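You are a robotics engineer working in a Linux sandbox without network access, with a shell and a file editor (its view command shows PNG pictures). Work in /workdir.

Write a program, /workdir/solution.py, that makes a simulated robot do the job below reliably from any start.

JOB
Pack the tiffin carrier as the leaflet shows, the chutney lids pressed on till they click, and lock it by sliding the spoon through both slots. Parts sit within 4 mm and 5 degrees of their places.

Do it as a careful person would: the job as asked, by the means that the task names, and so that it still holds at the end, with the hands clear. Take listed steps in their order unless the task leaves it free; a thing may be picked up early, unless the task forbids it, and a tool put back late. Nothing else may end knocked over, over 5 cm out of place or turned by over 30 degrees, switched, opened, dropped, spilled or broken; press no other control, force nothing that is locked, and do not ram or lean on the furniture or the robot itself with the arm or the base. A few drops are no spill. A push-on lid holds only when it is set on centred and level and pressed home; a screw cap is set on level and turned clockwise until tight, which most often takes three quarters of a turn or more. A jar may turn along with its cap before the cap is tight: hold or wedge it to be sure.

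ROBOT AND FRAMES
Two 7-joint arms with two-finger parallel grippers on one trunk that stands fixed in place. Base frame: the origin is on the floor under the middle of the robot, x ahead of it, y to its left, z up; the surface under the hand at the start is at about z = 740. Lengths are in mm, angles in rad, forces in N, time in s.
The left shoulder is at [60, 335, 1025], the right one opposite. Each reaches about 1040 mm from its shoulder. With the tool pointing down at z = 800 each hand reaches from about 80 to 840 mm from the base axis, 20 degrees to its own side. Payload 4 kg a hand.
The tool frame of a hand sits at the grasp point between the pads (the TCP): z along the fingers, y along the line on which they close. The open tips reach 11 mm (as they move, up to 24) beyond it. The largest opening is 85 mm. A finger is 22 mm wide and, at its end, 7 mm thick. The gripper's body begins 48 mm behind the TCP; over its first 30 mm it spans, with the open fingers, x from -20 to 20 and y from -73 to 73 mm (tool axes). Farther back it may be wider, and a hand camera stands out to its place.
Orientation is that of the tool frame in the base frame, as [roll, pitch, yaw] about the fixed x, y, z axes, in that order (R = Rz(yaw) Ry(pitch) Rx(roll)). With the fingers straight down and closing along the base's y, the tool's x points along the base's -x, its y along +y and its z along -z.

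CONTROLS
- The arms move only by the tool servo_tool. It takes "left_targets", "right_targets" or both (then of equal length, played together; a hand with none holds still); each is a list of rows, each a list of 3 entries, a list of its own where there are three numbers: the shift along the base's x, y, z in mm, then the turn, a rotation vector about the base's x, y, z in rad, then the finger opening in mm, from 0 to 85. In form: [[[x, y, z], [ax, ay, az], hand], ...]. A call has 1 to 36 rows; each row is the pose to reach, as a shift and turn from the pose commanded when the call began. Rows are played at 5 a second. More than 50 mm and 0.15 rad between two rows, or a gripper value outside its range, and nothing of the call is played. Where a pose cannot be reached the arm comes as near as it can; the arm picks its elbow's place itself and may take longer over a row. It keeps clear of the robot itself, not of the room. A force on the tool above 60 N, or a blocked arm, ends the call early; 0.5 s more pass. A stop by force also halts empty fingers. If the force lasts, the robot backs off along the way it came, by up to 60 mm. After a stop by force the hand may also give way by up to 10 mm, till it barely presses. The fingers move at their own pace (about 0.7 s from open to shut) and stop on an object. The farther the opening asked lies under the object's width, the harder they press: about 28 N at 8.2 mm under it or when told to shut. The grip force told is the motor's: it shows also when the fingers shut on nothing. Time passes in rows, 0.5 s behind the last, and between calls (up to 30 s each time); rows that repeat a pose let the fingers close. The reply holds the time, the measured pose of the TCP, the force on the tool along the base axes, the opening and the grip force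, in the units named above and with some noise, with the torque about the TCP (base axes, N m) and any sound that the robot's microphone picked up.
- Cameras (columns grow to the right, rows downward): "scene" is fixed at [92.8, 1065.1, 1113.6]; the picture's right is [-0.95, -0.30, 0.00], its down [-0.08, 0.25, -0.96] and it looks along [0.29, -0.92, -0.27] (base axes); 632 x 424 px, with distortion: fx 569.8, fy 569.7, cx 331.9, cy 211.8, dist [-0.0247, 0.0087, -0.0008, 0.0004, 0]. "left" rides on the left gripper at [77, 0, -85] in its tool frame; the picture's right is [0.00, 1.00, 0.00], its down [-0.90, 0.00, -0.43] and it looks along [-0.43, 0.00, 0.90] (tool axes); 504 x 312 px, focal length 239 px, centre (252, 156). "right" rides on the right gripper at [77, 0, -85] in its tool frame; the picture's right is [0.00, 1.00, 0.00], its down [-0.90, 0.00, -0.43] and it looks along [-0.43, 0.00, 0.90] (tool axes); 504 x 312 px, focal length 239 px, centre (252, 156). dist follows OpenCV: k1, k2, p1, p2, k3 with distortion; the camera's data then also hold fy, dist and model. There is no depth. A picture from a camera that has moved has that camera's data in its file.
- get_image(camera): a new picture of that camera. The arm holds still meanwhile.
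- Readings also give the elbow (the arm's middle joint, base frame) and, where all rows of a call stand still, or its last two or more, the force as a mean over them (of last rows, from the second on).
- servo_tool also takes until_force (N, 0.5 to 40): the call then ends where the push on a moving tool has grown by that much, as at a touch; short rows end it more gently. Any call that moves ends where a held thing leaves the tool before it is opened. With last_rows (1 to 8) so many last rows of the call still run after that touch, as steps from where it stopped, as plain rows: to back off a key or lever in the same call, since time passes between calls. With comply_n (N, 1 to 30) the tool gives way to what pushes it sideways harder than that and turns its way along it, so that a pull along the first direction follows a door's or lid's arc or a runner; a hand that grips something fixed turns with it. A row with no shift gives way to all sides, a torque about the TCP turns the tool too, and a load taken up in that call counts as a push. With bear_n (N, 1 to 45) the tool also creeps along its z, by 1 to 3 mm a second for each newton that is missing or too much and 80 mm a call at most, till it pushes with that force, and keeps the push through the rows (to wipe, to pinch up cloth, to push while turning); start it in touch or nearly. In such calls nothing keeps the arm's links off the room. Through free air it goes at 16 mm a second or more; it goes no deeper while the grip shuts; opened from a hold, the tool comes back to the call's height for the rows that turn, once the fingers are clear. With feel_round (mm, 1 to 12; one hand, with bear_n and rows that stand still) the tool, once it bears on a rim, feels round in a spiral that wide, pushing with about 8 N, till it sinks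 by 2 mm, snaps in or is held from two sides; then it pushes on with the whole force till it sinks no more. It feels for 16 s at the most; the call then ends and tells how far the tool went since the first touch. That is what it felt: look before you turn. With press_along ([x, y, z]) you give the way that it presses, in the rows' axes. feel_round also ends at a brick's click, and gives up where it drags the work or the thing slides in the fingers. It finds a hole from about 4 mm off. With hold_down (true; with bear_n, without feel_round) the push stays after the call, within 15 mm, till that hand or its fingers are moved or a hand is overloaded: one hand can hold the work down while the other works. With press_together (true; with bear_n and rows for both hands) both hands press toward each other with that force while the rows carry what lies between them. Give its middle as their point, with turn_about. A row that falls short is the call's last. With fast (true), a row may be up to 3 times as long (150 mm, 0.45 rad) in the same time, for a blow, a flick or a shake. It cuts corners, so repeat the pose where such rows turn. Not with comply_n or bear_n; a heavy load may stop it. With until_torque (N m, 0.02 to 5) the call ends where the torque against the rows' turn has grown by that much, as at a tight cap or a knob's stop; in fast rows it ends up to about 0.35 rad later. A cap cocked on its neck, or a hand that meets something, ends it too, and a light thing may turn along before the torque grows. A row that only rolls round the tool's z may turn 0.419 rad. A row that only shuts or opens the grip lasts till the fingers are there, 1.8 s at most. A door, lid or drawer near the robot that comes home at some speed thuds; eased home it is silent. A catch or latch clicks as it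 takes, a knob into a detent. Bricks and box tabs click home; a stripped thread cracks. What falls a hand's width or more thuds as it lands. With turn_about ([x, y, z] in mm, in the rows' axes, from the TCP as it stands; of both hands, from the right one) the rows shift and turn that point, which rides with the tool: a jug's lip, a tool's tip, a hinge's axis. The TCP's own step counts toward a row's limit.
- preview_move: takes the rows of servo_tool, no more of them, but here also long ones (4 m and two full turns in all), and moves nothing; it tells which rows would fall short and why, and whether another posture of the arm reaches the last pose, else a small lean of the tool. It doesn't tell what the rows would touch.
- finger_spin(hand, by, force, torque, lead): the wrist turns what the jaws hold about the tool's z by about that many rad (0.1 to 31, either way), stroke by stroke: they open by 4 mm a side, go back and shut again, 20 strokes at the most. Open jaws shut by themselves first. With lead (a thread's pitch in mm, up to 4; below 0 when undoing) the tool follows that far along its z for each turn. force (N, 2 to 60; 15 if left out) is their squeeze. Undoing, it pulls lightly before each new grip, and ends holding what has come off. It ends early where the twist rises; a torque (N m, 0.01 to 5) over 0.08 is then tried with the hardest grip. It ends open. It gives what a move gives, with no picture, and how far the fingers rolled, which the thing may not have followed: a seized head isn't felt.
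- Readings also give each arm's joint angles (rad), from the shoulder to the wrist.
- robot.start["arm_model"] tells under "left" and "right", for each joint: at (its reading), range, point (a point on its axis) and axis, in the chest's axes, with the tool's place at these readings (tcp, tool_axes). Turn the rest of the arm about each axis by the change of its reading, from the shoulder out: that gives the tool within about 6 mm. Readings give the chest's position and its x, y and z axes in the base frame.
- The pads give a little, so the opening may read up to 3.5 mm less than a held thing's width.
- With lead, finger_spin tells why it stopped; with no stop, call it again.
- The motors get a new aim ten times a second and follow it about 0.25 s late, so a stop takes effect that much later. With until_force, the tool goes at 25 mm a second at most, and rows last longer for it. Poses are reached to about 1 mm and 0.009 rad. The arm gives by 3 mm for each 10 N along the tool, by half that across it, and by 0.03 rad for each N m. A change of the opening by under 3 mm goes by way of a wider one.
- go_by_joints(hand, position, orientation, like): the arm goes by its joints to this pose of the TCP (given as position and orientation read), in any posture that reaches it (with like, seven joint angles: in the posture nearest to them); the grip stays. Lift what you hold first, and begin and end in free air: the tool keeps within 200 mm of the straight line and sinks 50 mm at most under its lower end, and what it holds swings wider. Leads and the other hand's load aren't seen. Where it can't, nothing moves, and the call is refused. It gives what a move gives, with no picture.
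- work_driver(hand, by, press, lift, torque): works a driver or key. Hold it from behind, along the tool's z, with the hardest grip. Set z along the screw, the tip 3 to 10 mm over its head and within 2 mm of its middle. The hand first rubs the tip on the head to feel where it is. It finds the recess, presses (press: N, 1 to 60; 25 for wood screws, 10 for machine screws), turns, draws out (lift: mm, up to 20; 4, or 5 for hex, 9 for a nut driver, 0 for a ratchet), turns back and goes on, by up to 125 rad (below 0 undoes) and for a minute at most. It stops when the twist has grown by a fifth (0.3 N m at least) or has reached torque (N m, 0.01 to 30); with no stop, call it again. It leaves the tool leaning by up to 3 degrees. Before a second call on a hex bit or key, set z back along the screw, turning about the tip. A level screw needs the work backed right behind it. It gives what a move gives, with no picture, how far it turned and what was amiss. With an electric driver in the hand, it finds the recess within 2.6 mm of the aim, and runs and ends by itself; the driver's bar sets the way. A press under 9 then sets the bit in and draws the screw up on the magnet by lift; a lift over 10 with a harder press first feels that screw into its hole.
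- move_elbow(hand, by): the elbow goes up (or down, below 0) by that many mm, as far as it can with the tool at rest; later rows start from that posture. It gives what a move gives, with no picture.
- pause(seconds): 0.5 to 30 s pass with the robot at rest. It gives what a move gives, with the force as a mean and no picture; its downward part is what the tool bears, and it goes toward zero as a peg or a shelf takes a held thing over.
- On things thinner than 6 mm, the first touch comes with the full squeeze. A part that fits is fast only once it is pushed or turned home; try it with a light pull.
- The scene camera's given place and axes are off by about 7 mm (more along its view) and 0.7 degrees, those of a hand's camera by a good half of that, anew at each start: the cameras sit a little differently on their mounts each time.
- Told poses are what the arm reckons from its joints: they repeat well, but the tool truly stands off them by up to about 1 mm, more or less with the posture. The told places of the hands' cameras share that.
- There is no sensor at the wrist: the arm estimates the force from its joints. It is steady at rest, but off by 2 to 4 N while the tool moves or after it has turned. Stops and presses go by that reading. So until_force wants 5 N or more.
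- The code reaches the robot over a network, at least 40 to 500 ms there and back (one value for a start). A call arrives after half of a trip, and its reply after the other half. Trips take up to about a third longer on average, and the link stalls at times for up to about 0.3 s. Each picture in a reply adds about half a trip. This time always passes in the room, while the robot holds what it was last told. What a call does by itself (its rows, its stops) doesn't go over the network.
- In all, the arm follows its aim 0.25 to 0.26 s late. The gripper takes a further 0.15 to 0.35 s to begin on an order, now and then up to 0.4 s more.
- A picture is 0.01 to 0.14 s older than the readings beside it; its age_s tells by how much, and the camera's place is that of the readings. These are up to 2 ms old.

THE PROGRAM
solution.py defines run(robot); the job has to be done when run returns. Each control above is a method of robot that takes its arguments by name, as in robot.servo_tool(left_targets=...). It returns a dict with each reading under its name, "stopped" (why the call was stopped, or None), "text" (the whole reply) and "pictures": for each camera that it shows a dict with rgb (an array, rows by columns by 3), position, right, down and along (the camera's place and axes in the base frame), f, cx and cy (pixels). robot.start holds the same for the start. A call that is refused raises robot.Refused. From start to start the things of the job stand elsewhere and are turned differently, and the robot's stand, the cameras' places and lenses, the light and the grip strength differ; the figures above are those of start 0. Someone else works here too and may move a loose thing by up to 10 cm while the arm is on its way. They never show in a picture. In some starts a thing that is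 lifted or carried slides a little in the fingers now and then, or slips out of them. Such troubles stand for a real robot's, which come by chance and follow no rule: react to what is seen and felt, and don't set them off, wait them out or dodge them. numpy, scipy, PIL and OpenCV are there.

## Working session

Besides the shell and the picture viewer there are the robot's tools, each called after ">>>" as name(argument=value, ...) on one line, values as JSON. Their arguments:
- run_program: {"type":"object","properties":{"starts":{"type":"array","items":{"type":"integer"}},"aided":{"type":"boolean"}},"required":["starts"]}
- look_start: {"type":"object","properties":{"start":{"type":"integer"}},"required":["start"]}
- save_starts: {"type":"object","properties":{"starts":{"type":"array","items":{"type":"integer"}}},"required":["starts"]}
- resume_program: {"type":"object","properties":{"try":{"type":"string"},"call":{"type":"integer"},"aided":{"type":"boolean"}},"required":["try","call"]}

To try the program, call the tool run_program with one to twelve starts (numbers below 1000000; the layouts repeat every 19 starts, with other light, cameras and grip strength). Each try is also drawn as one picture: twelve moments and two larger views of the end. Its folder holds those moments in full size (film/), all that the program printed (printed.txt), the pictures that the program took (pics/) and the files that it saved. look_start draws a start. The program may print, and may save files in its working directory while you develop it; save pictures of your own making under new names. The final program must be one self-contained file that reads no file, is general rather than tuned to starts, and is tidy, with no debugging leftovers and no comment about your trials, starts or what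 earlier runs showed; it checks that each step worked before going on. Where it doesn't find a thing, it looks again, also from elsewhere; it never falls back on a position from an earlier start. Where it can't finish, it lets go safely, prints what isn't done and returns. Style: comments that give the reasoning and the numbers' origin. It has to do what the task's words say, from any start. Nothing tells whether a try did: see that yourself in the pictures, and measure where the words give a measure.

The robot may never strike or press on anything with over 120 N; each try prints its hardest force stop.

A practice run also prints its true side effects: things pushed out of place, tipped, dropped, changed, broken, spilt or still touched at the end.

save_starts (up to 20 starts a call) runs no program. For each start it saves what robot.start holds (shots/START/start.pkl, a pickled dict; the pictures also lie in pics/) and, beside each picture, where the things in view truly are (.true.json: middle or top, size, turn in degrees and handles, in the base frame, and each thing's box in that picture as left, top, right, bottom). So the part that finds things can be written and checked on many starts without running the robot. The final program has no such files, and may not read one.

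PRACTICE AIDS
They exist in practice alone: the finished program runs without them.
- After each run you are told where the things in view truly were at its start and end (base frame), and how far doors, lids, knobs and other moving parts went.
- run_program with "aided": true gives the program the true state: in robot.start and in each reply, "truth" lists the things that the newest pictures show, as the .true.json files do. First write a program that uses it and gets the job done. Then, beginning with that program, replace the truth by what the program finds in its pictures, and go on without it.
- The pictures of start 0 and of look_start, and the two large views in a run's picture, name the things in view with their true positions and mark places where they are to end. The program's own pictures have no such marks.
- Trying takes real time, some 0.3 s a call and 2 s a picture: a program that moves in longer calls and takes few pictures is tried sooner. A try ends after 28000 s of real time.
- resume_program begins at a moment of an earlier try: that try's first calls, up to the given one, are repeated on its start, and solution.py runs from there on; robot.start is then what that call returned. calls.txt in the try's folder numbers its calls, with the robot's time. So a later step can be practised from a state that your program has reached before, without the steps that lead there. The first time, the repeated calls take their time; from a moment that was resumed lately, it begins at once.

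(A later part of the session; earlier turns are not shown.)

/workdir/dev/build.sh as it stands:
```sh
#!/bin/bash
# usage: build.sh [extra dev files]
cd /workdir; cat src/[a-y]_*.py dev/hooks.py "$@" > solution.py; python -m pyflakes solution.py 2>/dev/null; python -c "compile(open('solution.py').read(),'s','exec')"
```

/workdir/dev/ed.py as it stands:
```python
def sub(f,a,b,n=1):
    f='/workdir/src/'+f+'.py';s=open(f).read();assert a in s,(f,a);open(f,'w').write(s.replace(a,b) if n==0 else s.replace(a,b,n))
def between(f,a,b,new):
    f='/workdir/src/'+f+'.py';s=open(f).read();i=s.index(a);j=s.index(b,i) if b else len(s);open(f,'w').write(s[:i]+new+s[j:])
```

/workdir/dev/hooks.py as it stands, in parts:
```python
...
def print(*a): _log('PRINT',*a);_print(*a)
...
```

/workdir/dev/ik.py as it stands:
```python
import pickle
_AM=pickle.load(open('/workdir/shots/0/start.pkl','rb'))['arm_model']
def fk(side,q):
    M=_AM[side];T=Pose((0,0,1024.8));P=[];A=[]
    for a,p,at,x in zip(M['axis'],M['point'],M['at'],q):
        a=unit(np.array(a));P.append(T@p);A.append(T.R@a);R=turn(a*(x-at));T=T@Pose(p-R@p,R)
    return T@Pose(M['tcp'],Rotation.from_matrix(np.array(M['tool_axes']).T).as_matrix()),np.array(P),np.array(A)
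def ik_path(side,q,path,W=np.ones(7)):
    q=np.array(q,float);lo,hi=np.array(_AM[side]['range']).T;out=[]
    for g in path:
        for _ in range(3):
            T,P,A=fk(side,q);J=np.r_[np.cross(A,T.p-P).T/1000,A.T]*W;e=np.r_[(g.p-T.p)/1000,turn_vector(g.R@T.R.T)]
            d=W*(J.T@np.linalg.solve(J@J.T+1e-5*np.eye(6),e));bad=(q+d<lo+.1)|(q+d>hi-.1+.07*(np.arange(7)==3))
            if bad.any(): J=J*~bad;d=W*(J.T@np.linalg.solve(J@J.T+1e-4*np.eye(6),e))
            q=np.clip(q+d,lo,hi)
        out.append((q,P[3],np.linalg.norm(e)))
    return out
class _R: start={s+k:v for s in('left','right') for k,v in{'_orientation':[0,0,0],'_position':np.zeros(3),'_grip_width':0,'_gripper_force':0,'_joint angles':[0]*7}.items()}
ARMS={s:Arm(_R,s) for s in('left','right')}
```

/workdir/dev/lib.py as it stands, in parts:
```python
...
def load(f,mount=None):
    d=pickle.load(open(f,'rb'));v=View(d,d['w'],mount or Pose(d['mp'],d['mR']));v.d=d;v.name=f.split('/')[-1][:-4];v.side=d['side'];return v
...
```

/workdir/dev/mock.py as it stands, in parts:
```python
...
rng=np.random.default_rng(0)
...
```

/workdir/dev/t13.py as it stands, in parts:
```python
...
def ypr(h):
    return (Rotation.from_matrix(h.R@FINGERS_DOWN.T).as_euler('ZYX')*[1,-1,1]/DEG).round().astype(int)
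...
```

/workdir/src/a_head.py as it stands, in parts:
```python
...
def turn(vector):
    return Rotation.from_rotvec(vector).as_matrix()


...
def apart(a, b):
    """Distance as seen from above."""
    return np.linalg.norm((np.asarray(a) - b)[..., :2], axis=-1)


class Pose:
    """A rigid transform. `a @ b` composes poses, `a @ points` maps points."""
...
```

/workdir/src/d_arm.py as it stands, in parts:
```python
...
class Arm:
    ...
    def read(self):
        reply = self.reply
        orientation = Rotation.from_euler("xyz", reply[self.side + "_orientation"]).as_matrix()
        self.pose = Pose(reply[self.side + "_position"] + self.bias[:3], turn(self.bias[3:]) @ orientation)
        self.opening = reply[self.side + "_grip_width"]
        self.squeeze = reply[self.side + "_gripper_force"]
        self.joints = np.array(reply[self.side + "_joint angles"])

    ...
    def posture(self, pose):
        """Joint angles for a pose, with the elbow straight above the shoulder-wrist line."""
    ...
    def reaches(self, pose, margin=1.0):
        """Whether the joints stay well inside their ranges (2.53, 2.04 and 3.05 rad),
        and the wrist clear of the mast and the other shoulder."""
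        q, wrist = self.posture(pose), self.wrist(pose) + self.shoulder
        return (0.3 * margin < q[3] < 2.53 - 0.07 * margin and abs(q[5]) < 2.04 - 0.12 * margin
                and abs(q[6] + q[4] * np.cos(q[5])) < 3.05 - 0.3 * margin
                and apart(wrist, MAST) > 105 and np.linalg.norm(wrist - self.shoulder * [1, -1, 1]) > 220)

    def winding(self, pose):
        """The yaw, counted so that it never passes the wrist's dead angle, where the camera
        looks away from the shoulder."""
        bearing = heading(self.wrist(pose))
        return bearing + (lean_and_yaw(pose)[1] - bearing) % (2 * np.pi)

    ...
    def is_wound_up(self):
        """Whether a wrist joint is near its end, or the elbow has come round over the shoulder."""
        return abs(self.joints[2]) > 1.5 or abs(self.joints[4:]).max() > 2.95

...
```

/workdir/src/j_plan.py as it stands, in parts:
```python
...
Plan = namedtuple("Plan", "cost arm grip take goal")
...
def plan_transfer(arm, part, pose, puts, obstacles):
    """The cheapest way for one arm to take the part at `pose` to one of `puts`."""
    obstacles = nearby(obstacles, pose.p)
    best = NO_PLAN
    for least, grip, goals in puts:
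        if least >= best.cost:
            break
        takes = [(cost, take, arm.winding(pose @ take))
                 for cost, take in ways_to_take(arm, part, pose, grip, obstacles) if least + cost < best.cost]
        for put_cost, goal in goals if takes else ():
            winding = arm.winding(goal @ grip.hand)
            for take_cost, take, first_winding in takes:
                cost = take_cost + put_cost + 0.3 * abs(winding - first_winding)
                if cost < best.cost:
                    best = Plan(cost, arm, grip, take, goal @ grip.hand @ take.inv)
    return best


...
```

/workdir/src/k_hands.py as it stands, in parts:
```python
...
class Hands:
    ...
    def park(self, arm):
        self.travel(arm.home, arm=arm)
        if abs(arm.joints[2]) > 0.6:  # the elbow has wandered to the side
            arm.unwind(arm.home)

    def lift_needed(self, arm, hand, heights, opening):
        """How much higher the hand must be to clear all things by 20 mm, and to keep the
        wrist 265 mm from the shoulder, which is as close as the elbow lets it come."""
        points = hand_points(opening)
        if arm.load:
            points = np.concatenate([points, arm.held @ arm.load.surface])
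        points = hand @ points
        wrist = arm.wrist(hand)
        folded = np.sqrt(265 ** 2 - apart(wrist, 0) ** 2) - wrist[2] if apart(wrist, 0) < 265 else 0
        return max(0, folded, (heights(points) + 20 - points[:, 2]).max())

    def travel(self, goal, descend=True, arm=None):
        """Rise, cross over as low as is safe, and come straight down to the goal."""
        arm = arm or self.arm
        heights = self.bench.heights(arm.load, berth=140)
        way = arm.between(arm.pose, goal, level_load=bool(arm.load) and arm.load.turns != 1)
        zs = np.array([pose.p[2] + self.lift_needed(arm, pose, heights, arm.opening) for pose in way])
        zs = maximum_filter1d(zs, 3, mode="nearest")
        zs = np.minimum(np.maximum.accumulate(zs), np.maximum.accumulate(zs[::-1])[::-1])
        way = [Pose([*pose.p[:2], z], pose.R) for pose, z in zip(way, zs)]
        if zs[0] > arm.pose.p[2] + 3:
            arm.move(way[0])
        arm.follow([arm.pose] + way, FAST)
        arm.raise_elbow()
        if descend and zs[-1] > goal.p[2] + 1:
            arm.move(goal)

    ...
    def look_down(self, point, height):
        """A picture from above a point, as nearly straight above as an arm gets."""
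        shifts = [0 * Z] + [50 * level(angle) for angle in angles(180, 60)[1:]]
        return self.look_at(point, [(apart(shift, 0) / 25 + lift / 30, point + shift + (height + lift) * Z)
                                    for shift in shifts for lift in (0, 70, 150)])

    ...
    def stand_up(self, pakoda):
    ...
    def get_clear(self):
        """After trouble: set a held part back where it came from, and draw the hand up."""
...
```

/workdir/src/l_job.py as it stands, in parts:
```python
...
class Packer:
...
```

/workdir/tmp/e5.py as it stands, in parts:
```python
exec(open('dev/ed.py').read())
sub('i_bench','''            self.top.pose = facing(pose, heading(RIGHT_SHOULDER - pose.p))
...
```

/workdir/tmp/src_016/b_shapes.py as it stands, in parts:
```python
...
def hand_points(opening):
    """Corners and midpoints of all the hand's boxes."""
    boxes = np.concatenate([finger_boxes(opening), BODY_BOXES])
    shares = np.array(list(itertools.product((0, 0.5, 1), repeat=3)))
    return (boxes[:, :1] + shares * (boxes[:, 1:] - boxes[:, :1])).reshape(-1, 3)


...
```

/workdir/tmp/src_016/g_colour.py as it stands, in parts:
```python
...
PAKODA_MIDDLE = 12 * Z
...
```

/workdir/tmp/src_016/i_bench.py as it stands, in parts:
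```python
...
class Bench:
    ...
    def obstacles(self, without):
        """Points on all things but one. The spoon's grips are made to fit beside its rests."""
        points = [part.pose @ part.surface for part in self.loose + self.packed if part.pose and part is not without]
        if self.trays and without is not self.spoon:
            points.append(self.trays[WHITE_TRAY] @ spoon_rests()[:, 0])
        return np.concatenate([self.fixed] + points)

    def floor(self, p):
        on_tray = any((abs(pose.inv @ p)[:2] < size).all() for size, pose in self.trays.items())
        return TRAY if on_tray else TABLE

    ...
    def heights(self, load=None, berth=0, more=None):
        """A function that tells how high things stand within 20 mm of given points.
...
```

```bash
cd /workdir && cat > dev/t60.py <<'E'
# Monte-Carlo of stand_up in the mock (EXTRA file)
V_,Rs_=pickle.load(open('tmp/hull0_48.pkl','rb'));Rs_=[R for R in Rs_ if R[2,2]<.9]
def _pack(P):
    B,H=P.bench,P.hands;M=H.left.robot;res=[]
    for k in range(6):
        p=B.pakodas[k];old=p.pose
        while True:
            m=old.p+np.r_[rng.normal(0,30,2),0] if k%2 else old.p+(B.frame.pose.p-old.p)*rng.random()+np.r_[rng.normal(0,30,2),0]
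            if apart(B.obstacles(p),m).min()>17 and apart(m,B.frame.pose.p)>95: break
        R=turn(Z*rng.random()*7)@Rs_[rng.integers(len(Rs_))];m[2]=B.floor(m)-(V_@R.T)[:,2].min();p.pose=Pose(m-R@PAKODA_MIDDLE,R)
        try:
            H.look_down(m,220);M.notes.clear();H.stand_up(p);res.append('ok')
        except Trouble as e:
            res.append('BAD');print(m.round(),e,M.notes[-1:]);H.get_clear();H.park(H.arm)
        p.pose=old
    M.notes.clear();print(res)
Packer.pack=_pack
E
(EXTRA=dev/t60.py timeout 550 python dev/mock.py 0 1 2 3 4 > tmp/a.txt 2>&1 &  EXTRA=dev/t60.py timeout 550 python dev/mock.py 5 6 7 8 9 10 > tmp/b.txt 2>&1; wait); cat tmp/a.txt tmp/b.txt
```

```text
[284. 187. 752.] the right arm has wound itself up ['  GAP 48 hover/travel']
['ok', 'ok', 'ok', 'ok', 'BAD', 'ok']
0 sim 326 pics 11 low 1252 q7 2.95 (63s)
['ok', 'ok', 'ok', 'ok', 'ok', 'ok']
1 sim 306 pics 12 low 1108 q7 2.95 (67s)
['ok', 'ok', 'ok', 'ok', 'ok', 'ok']
2 sim 328 pics 12 low 1215 q7 2.95 (61s)
['ok', 'ok', 'ok', 'ok', 'ok', 'ok']
3 sim 314 pics 12 low 1080 q7 2.95 (51s)
['ok', 'ok', 'ok', 'ok', 'ok', 'ok']
4 sim 319 pics 12 low 1116 q7 2.95 (60s)
[ 449. -279.  753.] the right arm has wound itself up ['  right low1215 q7 1.82 q4 1.72 q5 2.9 q6 1.01 err 0 [ 449. -246.  863.]>[ 452. -291.  836.] hover/travel']
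['ok', 'BAD', 'ok', 'ok', 'ok', 'ok']
5 sim 306 pics 11 low 1154 q7 2.68 (62s)
[692. 182. 752.] the left hand did not get there: it fell short ['  left low1213 q7 2.95 q4 1.63 q5 1.9 q6 2.04 err 174 [403.  48. 895.]>[502. -64. 967.] travel']
Traceback (most recent call last):
  File "<string>", line 12, in _pack
  File "/workdir/src/k_hands.py", line 155, in stand_up
    self.set_down(plan.goal)
    ~~~~~~~~~~~~~^^^^^^^^^^^
  File "/workdir/src/k_hands.py", line 248, in set_down
    self.travel(pose @ arm.held.inv + HOVER * Z)
    ~~~~~~~~~~~^^^^^^^^^^^^^^^^^^^^^^^^^^^^^^^^^
  File "/workdir/src/k_hands.py", line 87, in travel
    arm.follow([arm.pose] + way, FAST)
    ~~~~~~~~~~^^^^^^^^^^^^^^^^^^^^^^^^
  File "/workdir/src/d_arm.py", line 152, in follow
    raise Trouble(f"the {self.side} hand did not get there: {stopped or 'it fell short'}")
x.Trouble: the left hand did not get there: it fell short

During handling of the above exception, another exception occurred:

Traceback (most recent call last):
  File "/workdir/dev/mock.py", line 57, in <module>
    P.pack();print(s,f'sim {M.t:.0f} pics {M.pics} low {M.low:.0f} q7 {M.q7:.2f}',*PL,f'({time.time()-t0:.0f}s)');[print(n[:170]) for n in M.notes[:4]];sys.stdout.flush()
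    ~~~~~~^^
  File "<string>", line 14, in _pack
  File "/workdir/src/k_hands.py", line 287, in get_clear
    self.set_down(arm.load.pose)
    ~~~~~~~~~~~~~^^^^^^^^^^^^^^^
  File "/workdir/src/k_hands.py", line 248, in set_down
    self.travel(pose @ arm.held.inv + HOVER * Z)
    ~~~~~~~~~~~^^^^^^^^^^^^^^^^^^^^^^^^^^^^^^^^^
  File "/workdir/src/k_hands.py", line 86, in travel
    arm.move(way[0])
    ~~~~~~~~^^^^^^^^
  File "/workdir/src/d_arm.py", line 155, in move
    self.follow(self.between(self.pose, goal), speed)
    ~~~~~~~~~~~^^^^^^^^^^^^^^^^^^^^^^^^^^^^^^^^^^^^^^
  File "/workdir/src/d_arm.py", line 152, in follow
    raise Trouble(f"the {self.side} hand did not get there: {stopped or 'it fell short'}")
x.Trouble: the left hand did not get there: it fell short
```

```bash
cd /workdir && python - <<'E'
exec(open('dev/ed.py').read())
sub('d_arm','''    def winding(self, pose):''','''    def cramp(self, pose):
        """How much higher the hand must be to keep the wrist 265 mm from the shoulder, which is
        as close as the elbow lets it come."""
        wrist = self.wrist(pose)
        return max(0, np.sqrt(265 ** 2 - apart(wrist, 0) ** 2) - wrist[2]) if apart(wrist, 0) < 265 else 0

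    def passes(self, start, goal):
        return all(self.reaches(pose + self.cramp(pose) * Z, 0.3) for pose in self.between(start, goal)[::3])

    def winding(self, pose):''')
between('k_hands','''        """How much higher the hand must be to clear all things''','''    def travel(''','''        """How much higher the hand must be to clear all things by 20 mm, and not to cramp the arm."""
        points = hand_points(opening)
        if arm.load:
            points = np.concatenate([points, arm.held @ arm.load.surface])
        points = hand @ points
        return max(arm.cramp(hand), (heights(points) + 20 - points[:, 2]).max())

''')
sub('j_plan','''                if cost < best.cost:
                    best = Plan(''','''                if cost < best.cost and not arm.passes(pose @ take + 100 * Z, goal @ grip.hand + 100 * Z):
                    cost += 20
                if cost < best.cost:
                    best = Plan(''')
E
(EXTRA=dev/t60.py timeout 570 python dev/mock.py 0 1 2 3 4 > tmp/a.txt 2>&1 &  EXTRA=dev/t60.py timeout 570 python dev/mock.py 5 6 7 8 9 10 > tmp/b.txt 2>&1; wait); cat tmp/a.txt tmp/b.txt | cut -c1-220
```

```text
[284. 187. 752.] the right arm has wound itself up ['  GAP 48 hover/travel']
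['ok', 'ok', 'ok', 'ok', 'BAD', 'ok']
0 sim 326 pics 11 low 1252 q7 2.95 (63s)
['ok', 'ok', 'ok', 'ok', 'ok', 'ok']
1 sim 315 pics 12 low 1162 q7 2.95 (65s)
['ok', 'ok', 'ok', 'ok', 'ok', 'ok']
2 sim 328 pics 12 low 1215 q7 2.95 (63s)
['ok', 'ok', 'ok', 'ok', 'ok', 'ok']
3 sim 314 pics 12 low 1080 q7 2.95 (50s)
['ok', 'ok', 'ok', 'ok', 'ok', 'ok']
4 sim 319 pics 12 low 1116 q7 2.95 (55s)
[ 449. -279.  753.] the right arm has wound itself up ['  right low1215 q7 1.82 q4 1.72 q5 2.9 q6 1.01 err 0 [ 449. -246.  863.]>[ 452. -291.  836.] hover/travel']
['ok', 'BAD', 'ok', 'ok', 'ok', 'ok']
5 sim 306 pics 11 low 1154 q7 2.68 (63s)
[692. 182. 752.] the left hand did not get there: it fell short ['  left low1213 q7 2.95 q4 1.63 q5 1.9 q6 2.04 err 174 [403.  48. 895.]>[502. -64. 967.] travel']
Traceback (most recent call last):
  File "<string>", line 12, in _pack
  File "/workdir/src/k_hands.py", line 152, in stand_up
    self.set_down(plan.goal)
    ~~~~~~~~~~~~~^^^^^^^^^^^
  File "/workdir/src/k_hands.py", line 245, in set_down
    self.travel(pose @ arm.held.inv + HOVER * Z)
    ~~~~~~~~~~~^^^^^^^^^^^^^^^^^^^^^^^^^^^^^^^^^
  File "/workdir/src/k_hands.py", line 84, in travel
    arm.follow([arm.pose] + way, FAST)
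    ~~~~~~~~~~^^^^^^^^^^^^^^^^^^^^^^^^
  File "/workdir/src/d_arm.py", line 161, in follow
    raise Trouble(f"the {self.side} hand did not get there: {stopped or 'it fell short'}")
x.Trouble: the left hand did not get there: it fell short

During handling of the above exception, another exception occurred:

Traceback (most recent call last):
  File "/workdir/dev/mock.py", line 57, in <module>
    P.pack();print(s,f'sim {M.t:.0f} pics {M.pics} low {M.low:.0f} q7 {M.q7:.2f}',*PL,f'({time.time()-t0:.0f}s)');[print(n[:170]) for n in M.notes[:4]];sys.stdout.flush()
    ~~~~~~^^
  File "<string>", line 14, in _pack
  File "/workdir/src/k_hands.py", line 284, in get_clear
    self.set_down(arm.load.pose)
    ~~~~~~~~~~~~~^^^^^^^^^^^^^^^
  File "/workdir/src/k_hands.py", line 245, in set_down
    self.travel(pose @ arm.held.inv + HOVER * Z)
    ~~~~~~~~~~~^^^^^^^^^^^^^^^^^^^^^^^^^^^^^^^^^
  File "/workdir/src/k_hands.py", line 83, in travel
    arm.move(way[0])
    ~~~~~~~~^^^^^^^^
  File "/workdir/src/d_arm.py", line 164, in move
    self.follow(self.between(self.pose, goal), speed)
    ~~~~~~~~~~~^^^^^^^^^^^^^^^^^^^^^^^^^^^^^^^^^^^^^^
  File "/workdir/src/d_arm.py", line 161, in follow
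    raise Trouble(f"the {self.side} hand did not get there: {stopped or 'it fell short'}")
x.Trouble: the left hand did not get there: it fell short
```

```bash
cd /workdir && python - <<'E'
exec(open('dev/ed.py').read())
between('d_arm','''    def passes(self, start, goal):''','''    def winding(''','''    def passes(self, start, goal):
        """Whether it reaches all along a way, without the wrist bending back and turning over."""
        poses = [pose + self.cramp(pose) * Z for pose in self.between(start, goal)[::2]]
        return all(self.reaches(pose, 0.5) and self.posture(pose)[5] > 0.1 for pose in poses)

''')
E
sed -i "s/print(m.round(),e,M.notes\[-1:\]);/print(m.round(),e,M.notes[-2:],H.arm.joints.round(1),LAST);/" dev/t60.py
cat >> dev/t60.py <<'E'
_r0=plan_righting;LAST=[]
def plan_righting(*a):
    l,p=_r0(*a);LAST[:]=[round(p.cost),p.take and (ypr(l.pose@p.take),ypr(p.goal@p.take),p.goal.p.round(),p.arm.posture(l.pose@p.take).round(1),p.arm.posture(p.goal@p.take).round(1))];PL.append(LAST[0]);return l,p
E
sed -i 's/LAST\[:\]=\[round(p.cost)/LAST[:]=[round(min(999,p.cost))/' dev/t60.py
(EXTRA=dev/t60.py timeout 570 python dev/mock.py 0 1 2 3 4 > tmp/a.txt 2>&1 &  EXTRA=dev/t60.py timeout 570 python dev/mock.py 5 6 7 8 9 10 > tmp/b.txt 2>&1; wait); cat tmp/a.txt tmp/b.txt | grep -v '^  ' | cut -c1-620
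```

```text
[284. 187. 752.] the right arm has wound itself up ['  GAP 48 hover/travel'] [-1.6 -0.4 -3.1  1.8  1.1  0.7 -1.8] [15, (array([-155,  -45,    0]), array([180,  45,   0]), array([ 350., -145.,  762.]), array([ 1.5,  0.9,  0. ,  1.9, -1.4, -0.7,  0.4]), array([ 0.3,  1. ,  0. ,  1.4, -0.2,  1.4, -0.2]))]
['ok', 'ok', 'ok', 'ok', 'BAD', 'ok']
0 sim 339 pics 11 low 1236 q7 2.95 15 9 15 21 15 16 (67s)
['ok', 'ok', 'ok', 'ok', 'ok', 'ok']
1 sim 305 pics 12 low 1163 q7 2.95 17 999 16 14 18 15 (66s)
['ok', 'ok', 'ok', 'ok', 'ok', 'ok']
2 sim 319 pics 12 low 1128 q7 2.95 27 8 5 12 18 15 (66s)
['ok', 'ok', 'ok', 'ok', 'ok', 'ok']
3 sim 312 pics 12 low 1094 q7 2.95 2 15 6 8 30 20 (54s)
['ok', 'ok', 'ok', 'ok', 'ok', 'ok']
4 sim 324 pics 12 low 1122 q7 2.95 12 13 15 19 18 20 (58s)
['ok', 'ok', 'ok', 'ok', 'ok', 'ok']
5 sim 324 pics 12 low 1051 q7 2.91 18 13 20 18 17 10 (62s)
['ok', 'ok', 'ok', 'ok', 'ok', 'ok']
6 sim 322 pics 12 low 1173 q7 2.57 14 16 19 8 6 11 (55s)
['ok', 'ok', 'ok', 'ok', 'ok', 'ok']
7 sim 339 pics 12 low 1031 q7 2.95 9 19 11 15 21 20 (62s)
['ok', 'ok', 'ok', 'ok', 'ok', 'ok']
8 sim 338 pics 12 low 1189 q7 2.90 21 8 13 15 0 2 (60s)
['ok', 'ok', 'ok', 'ok', 'ok', 'ok']
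9 sim 331 pics 12 low 1215 q7 2.72 19 13 16 19 42 3 (60s)
['ok', 'ok', 'ok', 'ok', 'ok', 'ok']
10 sim 313 pics 12 low 1153 q7 2.54 3 15 24 4 31 6 (65s)
```

```bash
cd /workdir && (timeout 570 python dev/mock.py 0 1 2 3 4 5 > tmp/a.txt 2>&1 &  timeout 570 python dev/mock.py 6 7 8 9 10 > tmp/b.txt 2>&1; wait); cat tmp/a.txt tmp/b.txt | cut -c1-220; dev/build.sh; cp -r src tmp/src_018
```

```text
0 sim 1497 pics 116 low 1214 q7 2.83 redL2 pakL25 pakL24 pakR25 pakL4* pakR24 pakR12 pakL27 pakL15 yelL0 eggR1* eggL6 eggR8 greL0 greL3 redL3 greR2 redL2 tifL0 spoR22 (109s)
  GAP 113 lower_in/fetch/inspect/look_down/look_at/travel
  GAP 112 travel
  GAP 113 thread/move
  GAP 114 thread/advance/feel_to
1 sim 1413 pics 111 low 1238 q7 2.95 redL2 pakL24 pakR24 pakR24 pakL26 pakR18 pakL4* pakR13 yelL0 eggL7 eggR7 greL0 greR3 redL2 greR5 redR2 tifL0 spoR4 (102s)
  left low1318 q7 2.92 q4 1.35 q5 0.4 q6 1.59 err 0 [342.  11. 981.]>[342.  11. 825.] lower_in/fetch/take/hover/move
  left low1292 q7 2.95 q4 1.54 q5 0.4 q6 1.22 err 0 [342.  11. 825.]>[342.  11. 775.] lower_in/fetch/take/feel_to
  left low1292 q7 2.95 q4 1.56 q5 0.4 q6 1.12 err 0 [342.  11. 775.]>[342.  11. 775.] lower_in/fetch/take/_close/set_grip
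  left low1293 q7 2.95 q4 1.54 q5 0.4 q6 1.23 err 0 [342.  11. 775.]>[342.  11. 825.] lower_in/fetch/take/move
2 sim 1347 pics 112 low 1236 q7 2.81 redL2 pakL24 pakL24 pakL25 pakL27 pakL13 pakL13 yelL0 eggL7 eggR0* eggL7 greL0 greL3 redL3 greL2 redL2 tifL0 spoR5 (72s)
3 sim 1430 pics 116 low 1201 q7 2.68 redL2 pakL24 pakL24 pakL27 pakR4* pakL24 pakL13 pakL5* pakL14 yelL0 eggL10 eggR0* eggL7 greL0 greL2 redL2 greL4 redL2 tifL0 spoR6 (78s)
  GAP 143 thread/advance/feel_to
  GAP 140 thread/feel_to
  GAP 140 thread/set_grip
  GAP 148 thread/move
4 sim 1417 pics 111 low 1201 q7 2.76 redL2 pakL24 pakL24 pakR24 pakL25 pakR13 pakL4* pakL13 yelL0 eggR6 eggL8 greL0 greR2 redL3 greR2 redL2 tifL0 spoR4 (104s)
  GAP 150 thread/feel_to
  GAP 150 thread/set_grip
5 sim 1349 pics 114 low 1203 q7 2.95 redL2 pakL24 pakL24 pakL24 pakL24 pakL14 pakL5* pakL13 yelL0 eggR12 eggR1* eggL7 greL0 greL3 redL5 greL7 redL2 tifL0 spoR5 (84s)
  right low1257 q7 2.92 q4 1.40 q5 1.1 q6 0.81 err 8 [662. -82. 900.]>[ 586. -150.  906.] lower_in/fetch/inspect/inspect_egg/look_at/travel
  right low1221 q7 2.95 q4 1.96 q5 0.7 q6 0.16 err 0 [ 586. -150.  906.]>[ 586. -150.  876.] lower_in/fetch/inspect/inspect_egg/look_at/move
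  right low1221 q7 2.95 q4 1.97 q5 0.7 q6 0.10 err 0 [ 586. -150.  876.]>[ 586. -150.  876.] lower_in/fetch/inspect/inspect_egg/look_at/set_grip
  right low1230 q7 2.92 q4 1.22 q5 0.9 q6 0.89 err 0 [ 586. -150.  876.]>[678. -54. 835.] lower_in/fetch/take/hover/travel
6 sim 1405 pics 115 low 1195 q7 2.49 redL2 pakL24 pakL24 pakL25 pakL27 pakR1* pakL13 pakL27 pakL14 yelL0 eggL11 eggL12 greL0 greL3 redR7 greR2* greL2 redR4 tifL0 spoR6 (81s)
7 sim 1434 pics 113 low 1212 q7 2.74 redL2 pakL24 pakR24 pakR24 pakL25 pakR1* pakL13 pakL3* pakL13 yelL0 eggL8 eggL12 greL0 greL3 redL3 greL4 redL2 tifL0 spoR4 (90s)
8 sim 1369 pics 111 low 1217 q7 2.62 redL2 pakL24 pakL24 pakR25 pakL24 pakL15 pakL3* pakL13 yelL0 eggR7 eggR7 greL0 greL2 redR2 greR2 redR2 tifL0 spoR7 (100s)
  GAP 149 lower_in/fetch/take/hover/travel
  GAP 132 thread/advance/feel_to
  GAP 132 thread/advance/feel_to
  GAP 122 thread/advance/feel_to
9 sim 1445 pics 113 low 1246 q7 2.95 redL2 pakL24 pakL24 pakR24 pakL27 pakR4* pakL13 pakL4* pakR13 yelL0 eggL12 eggL9 greL0 greR3 redR3 greL3 redL2 tifL0 spoR4 (89s)
  GAP 144 lower_in/fetch/inspect/look_down/look_at/travel
  GAP 145 lower_in/fetch/inspect/look_down/look_at/move
  GAP 145 lower_in/fetch/inspect/look_down/look_at/set_grip
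  GAP 145 lower_in/fetch/take/hover/use/park/travel/move
10 sim 1392 pics 113 low 1201 q7 2.89 redL2 pakL24 pakR24 pakL26 pakL25 pakL3* pakL13 pakL13* pakL12 yelL0 eggR12 eggL12 greL0 greL3 redL3 greL4 redL2 tifL0 spoR6 (91s)
  GAP 149 thread/advance/feel_to
  GAP 149 thread/advance/feel_to
  GAP 130 thread/advance/feel_to
  GAP 130 thread/advance/feel_to
```

```bash
cd /workdir && sed -i 's/abs(self.joints\[4:\]).max() > 2.95/abs(self.joints[4:]).max() > 2.9/' src/d_arm.py && dev/build.sh && rm -rf tmp/src_018 && cp -r src tmp/src_018 && df -h . | tail -1
```

```text
/dev/vda        252G  7.7G   74G  10% /
```

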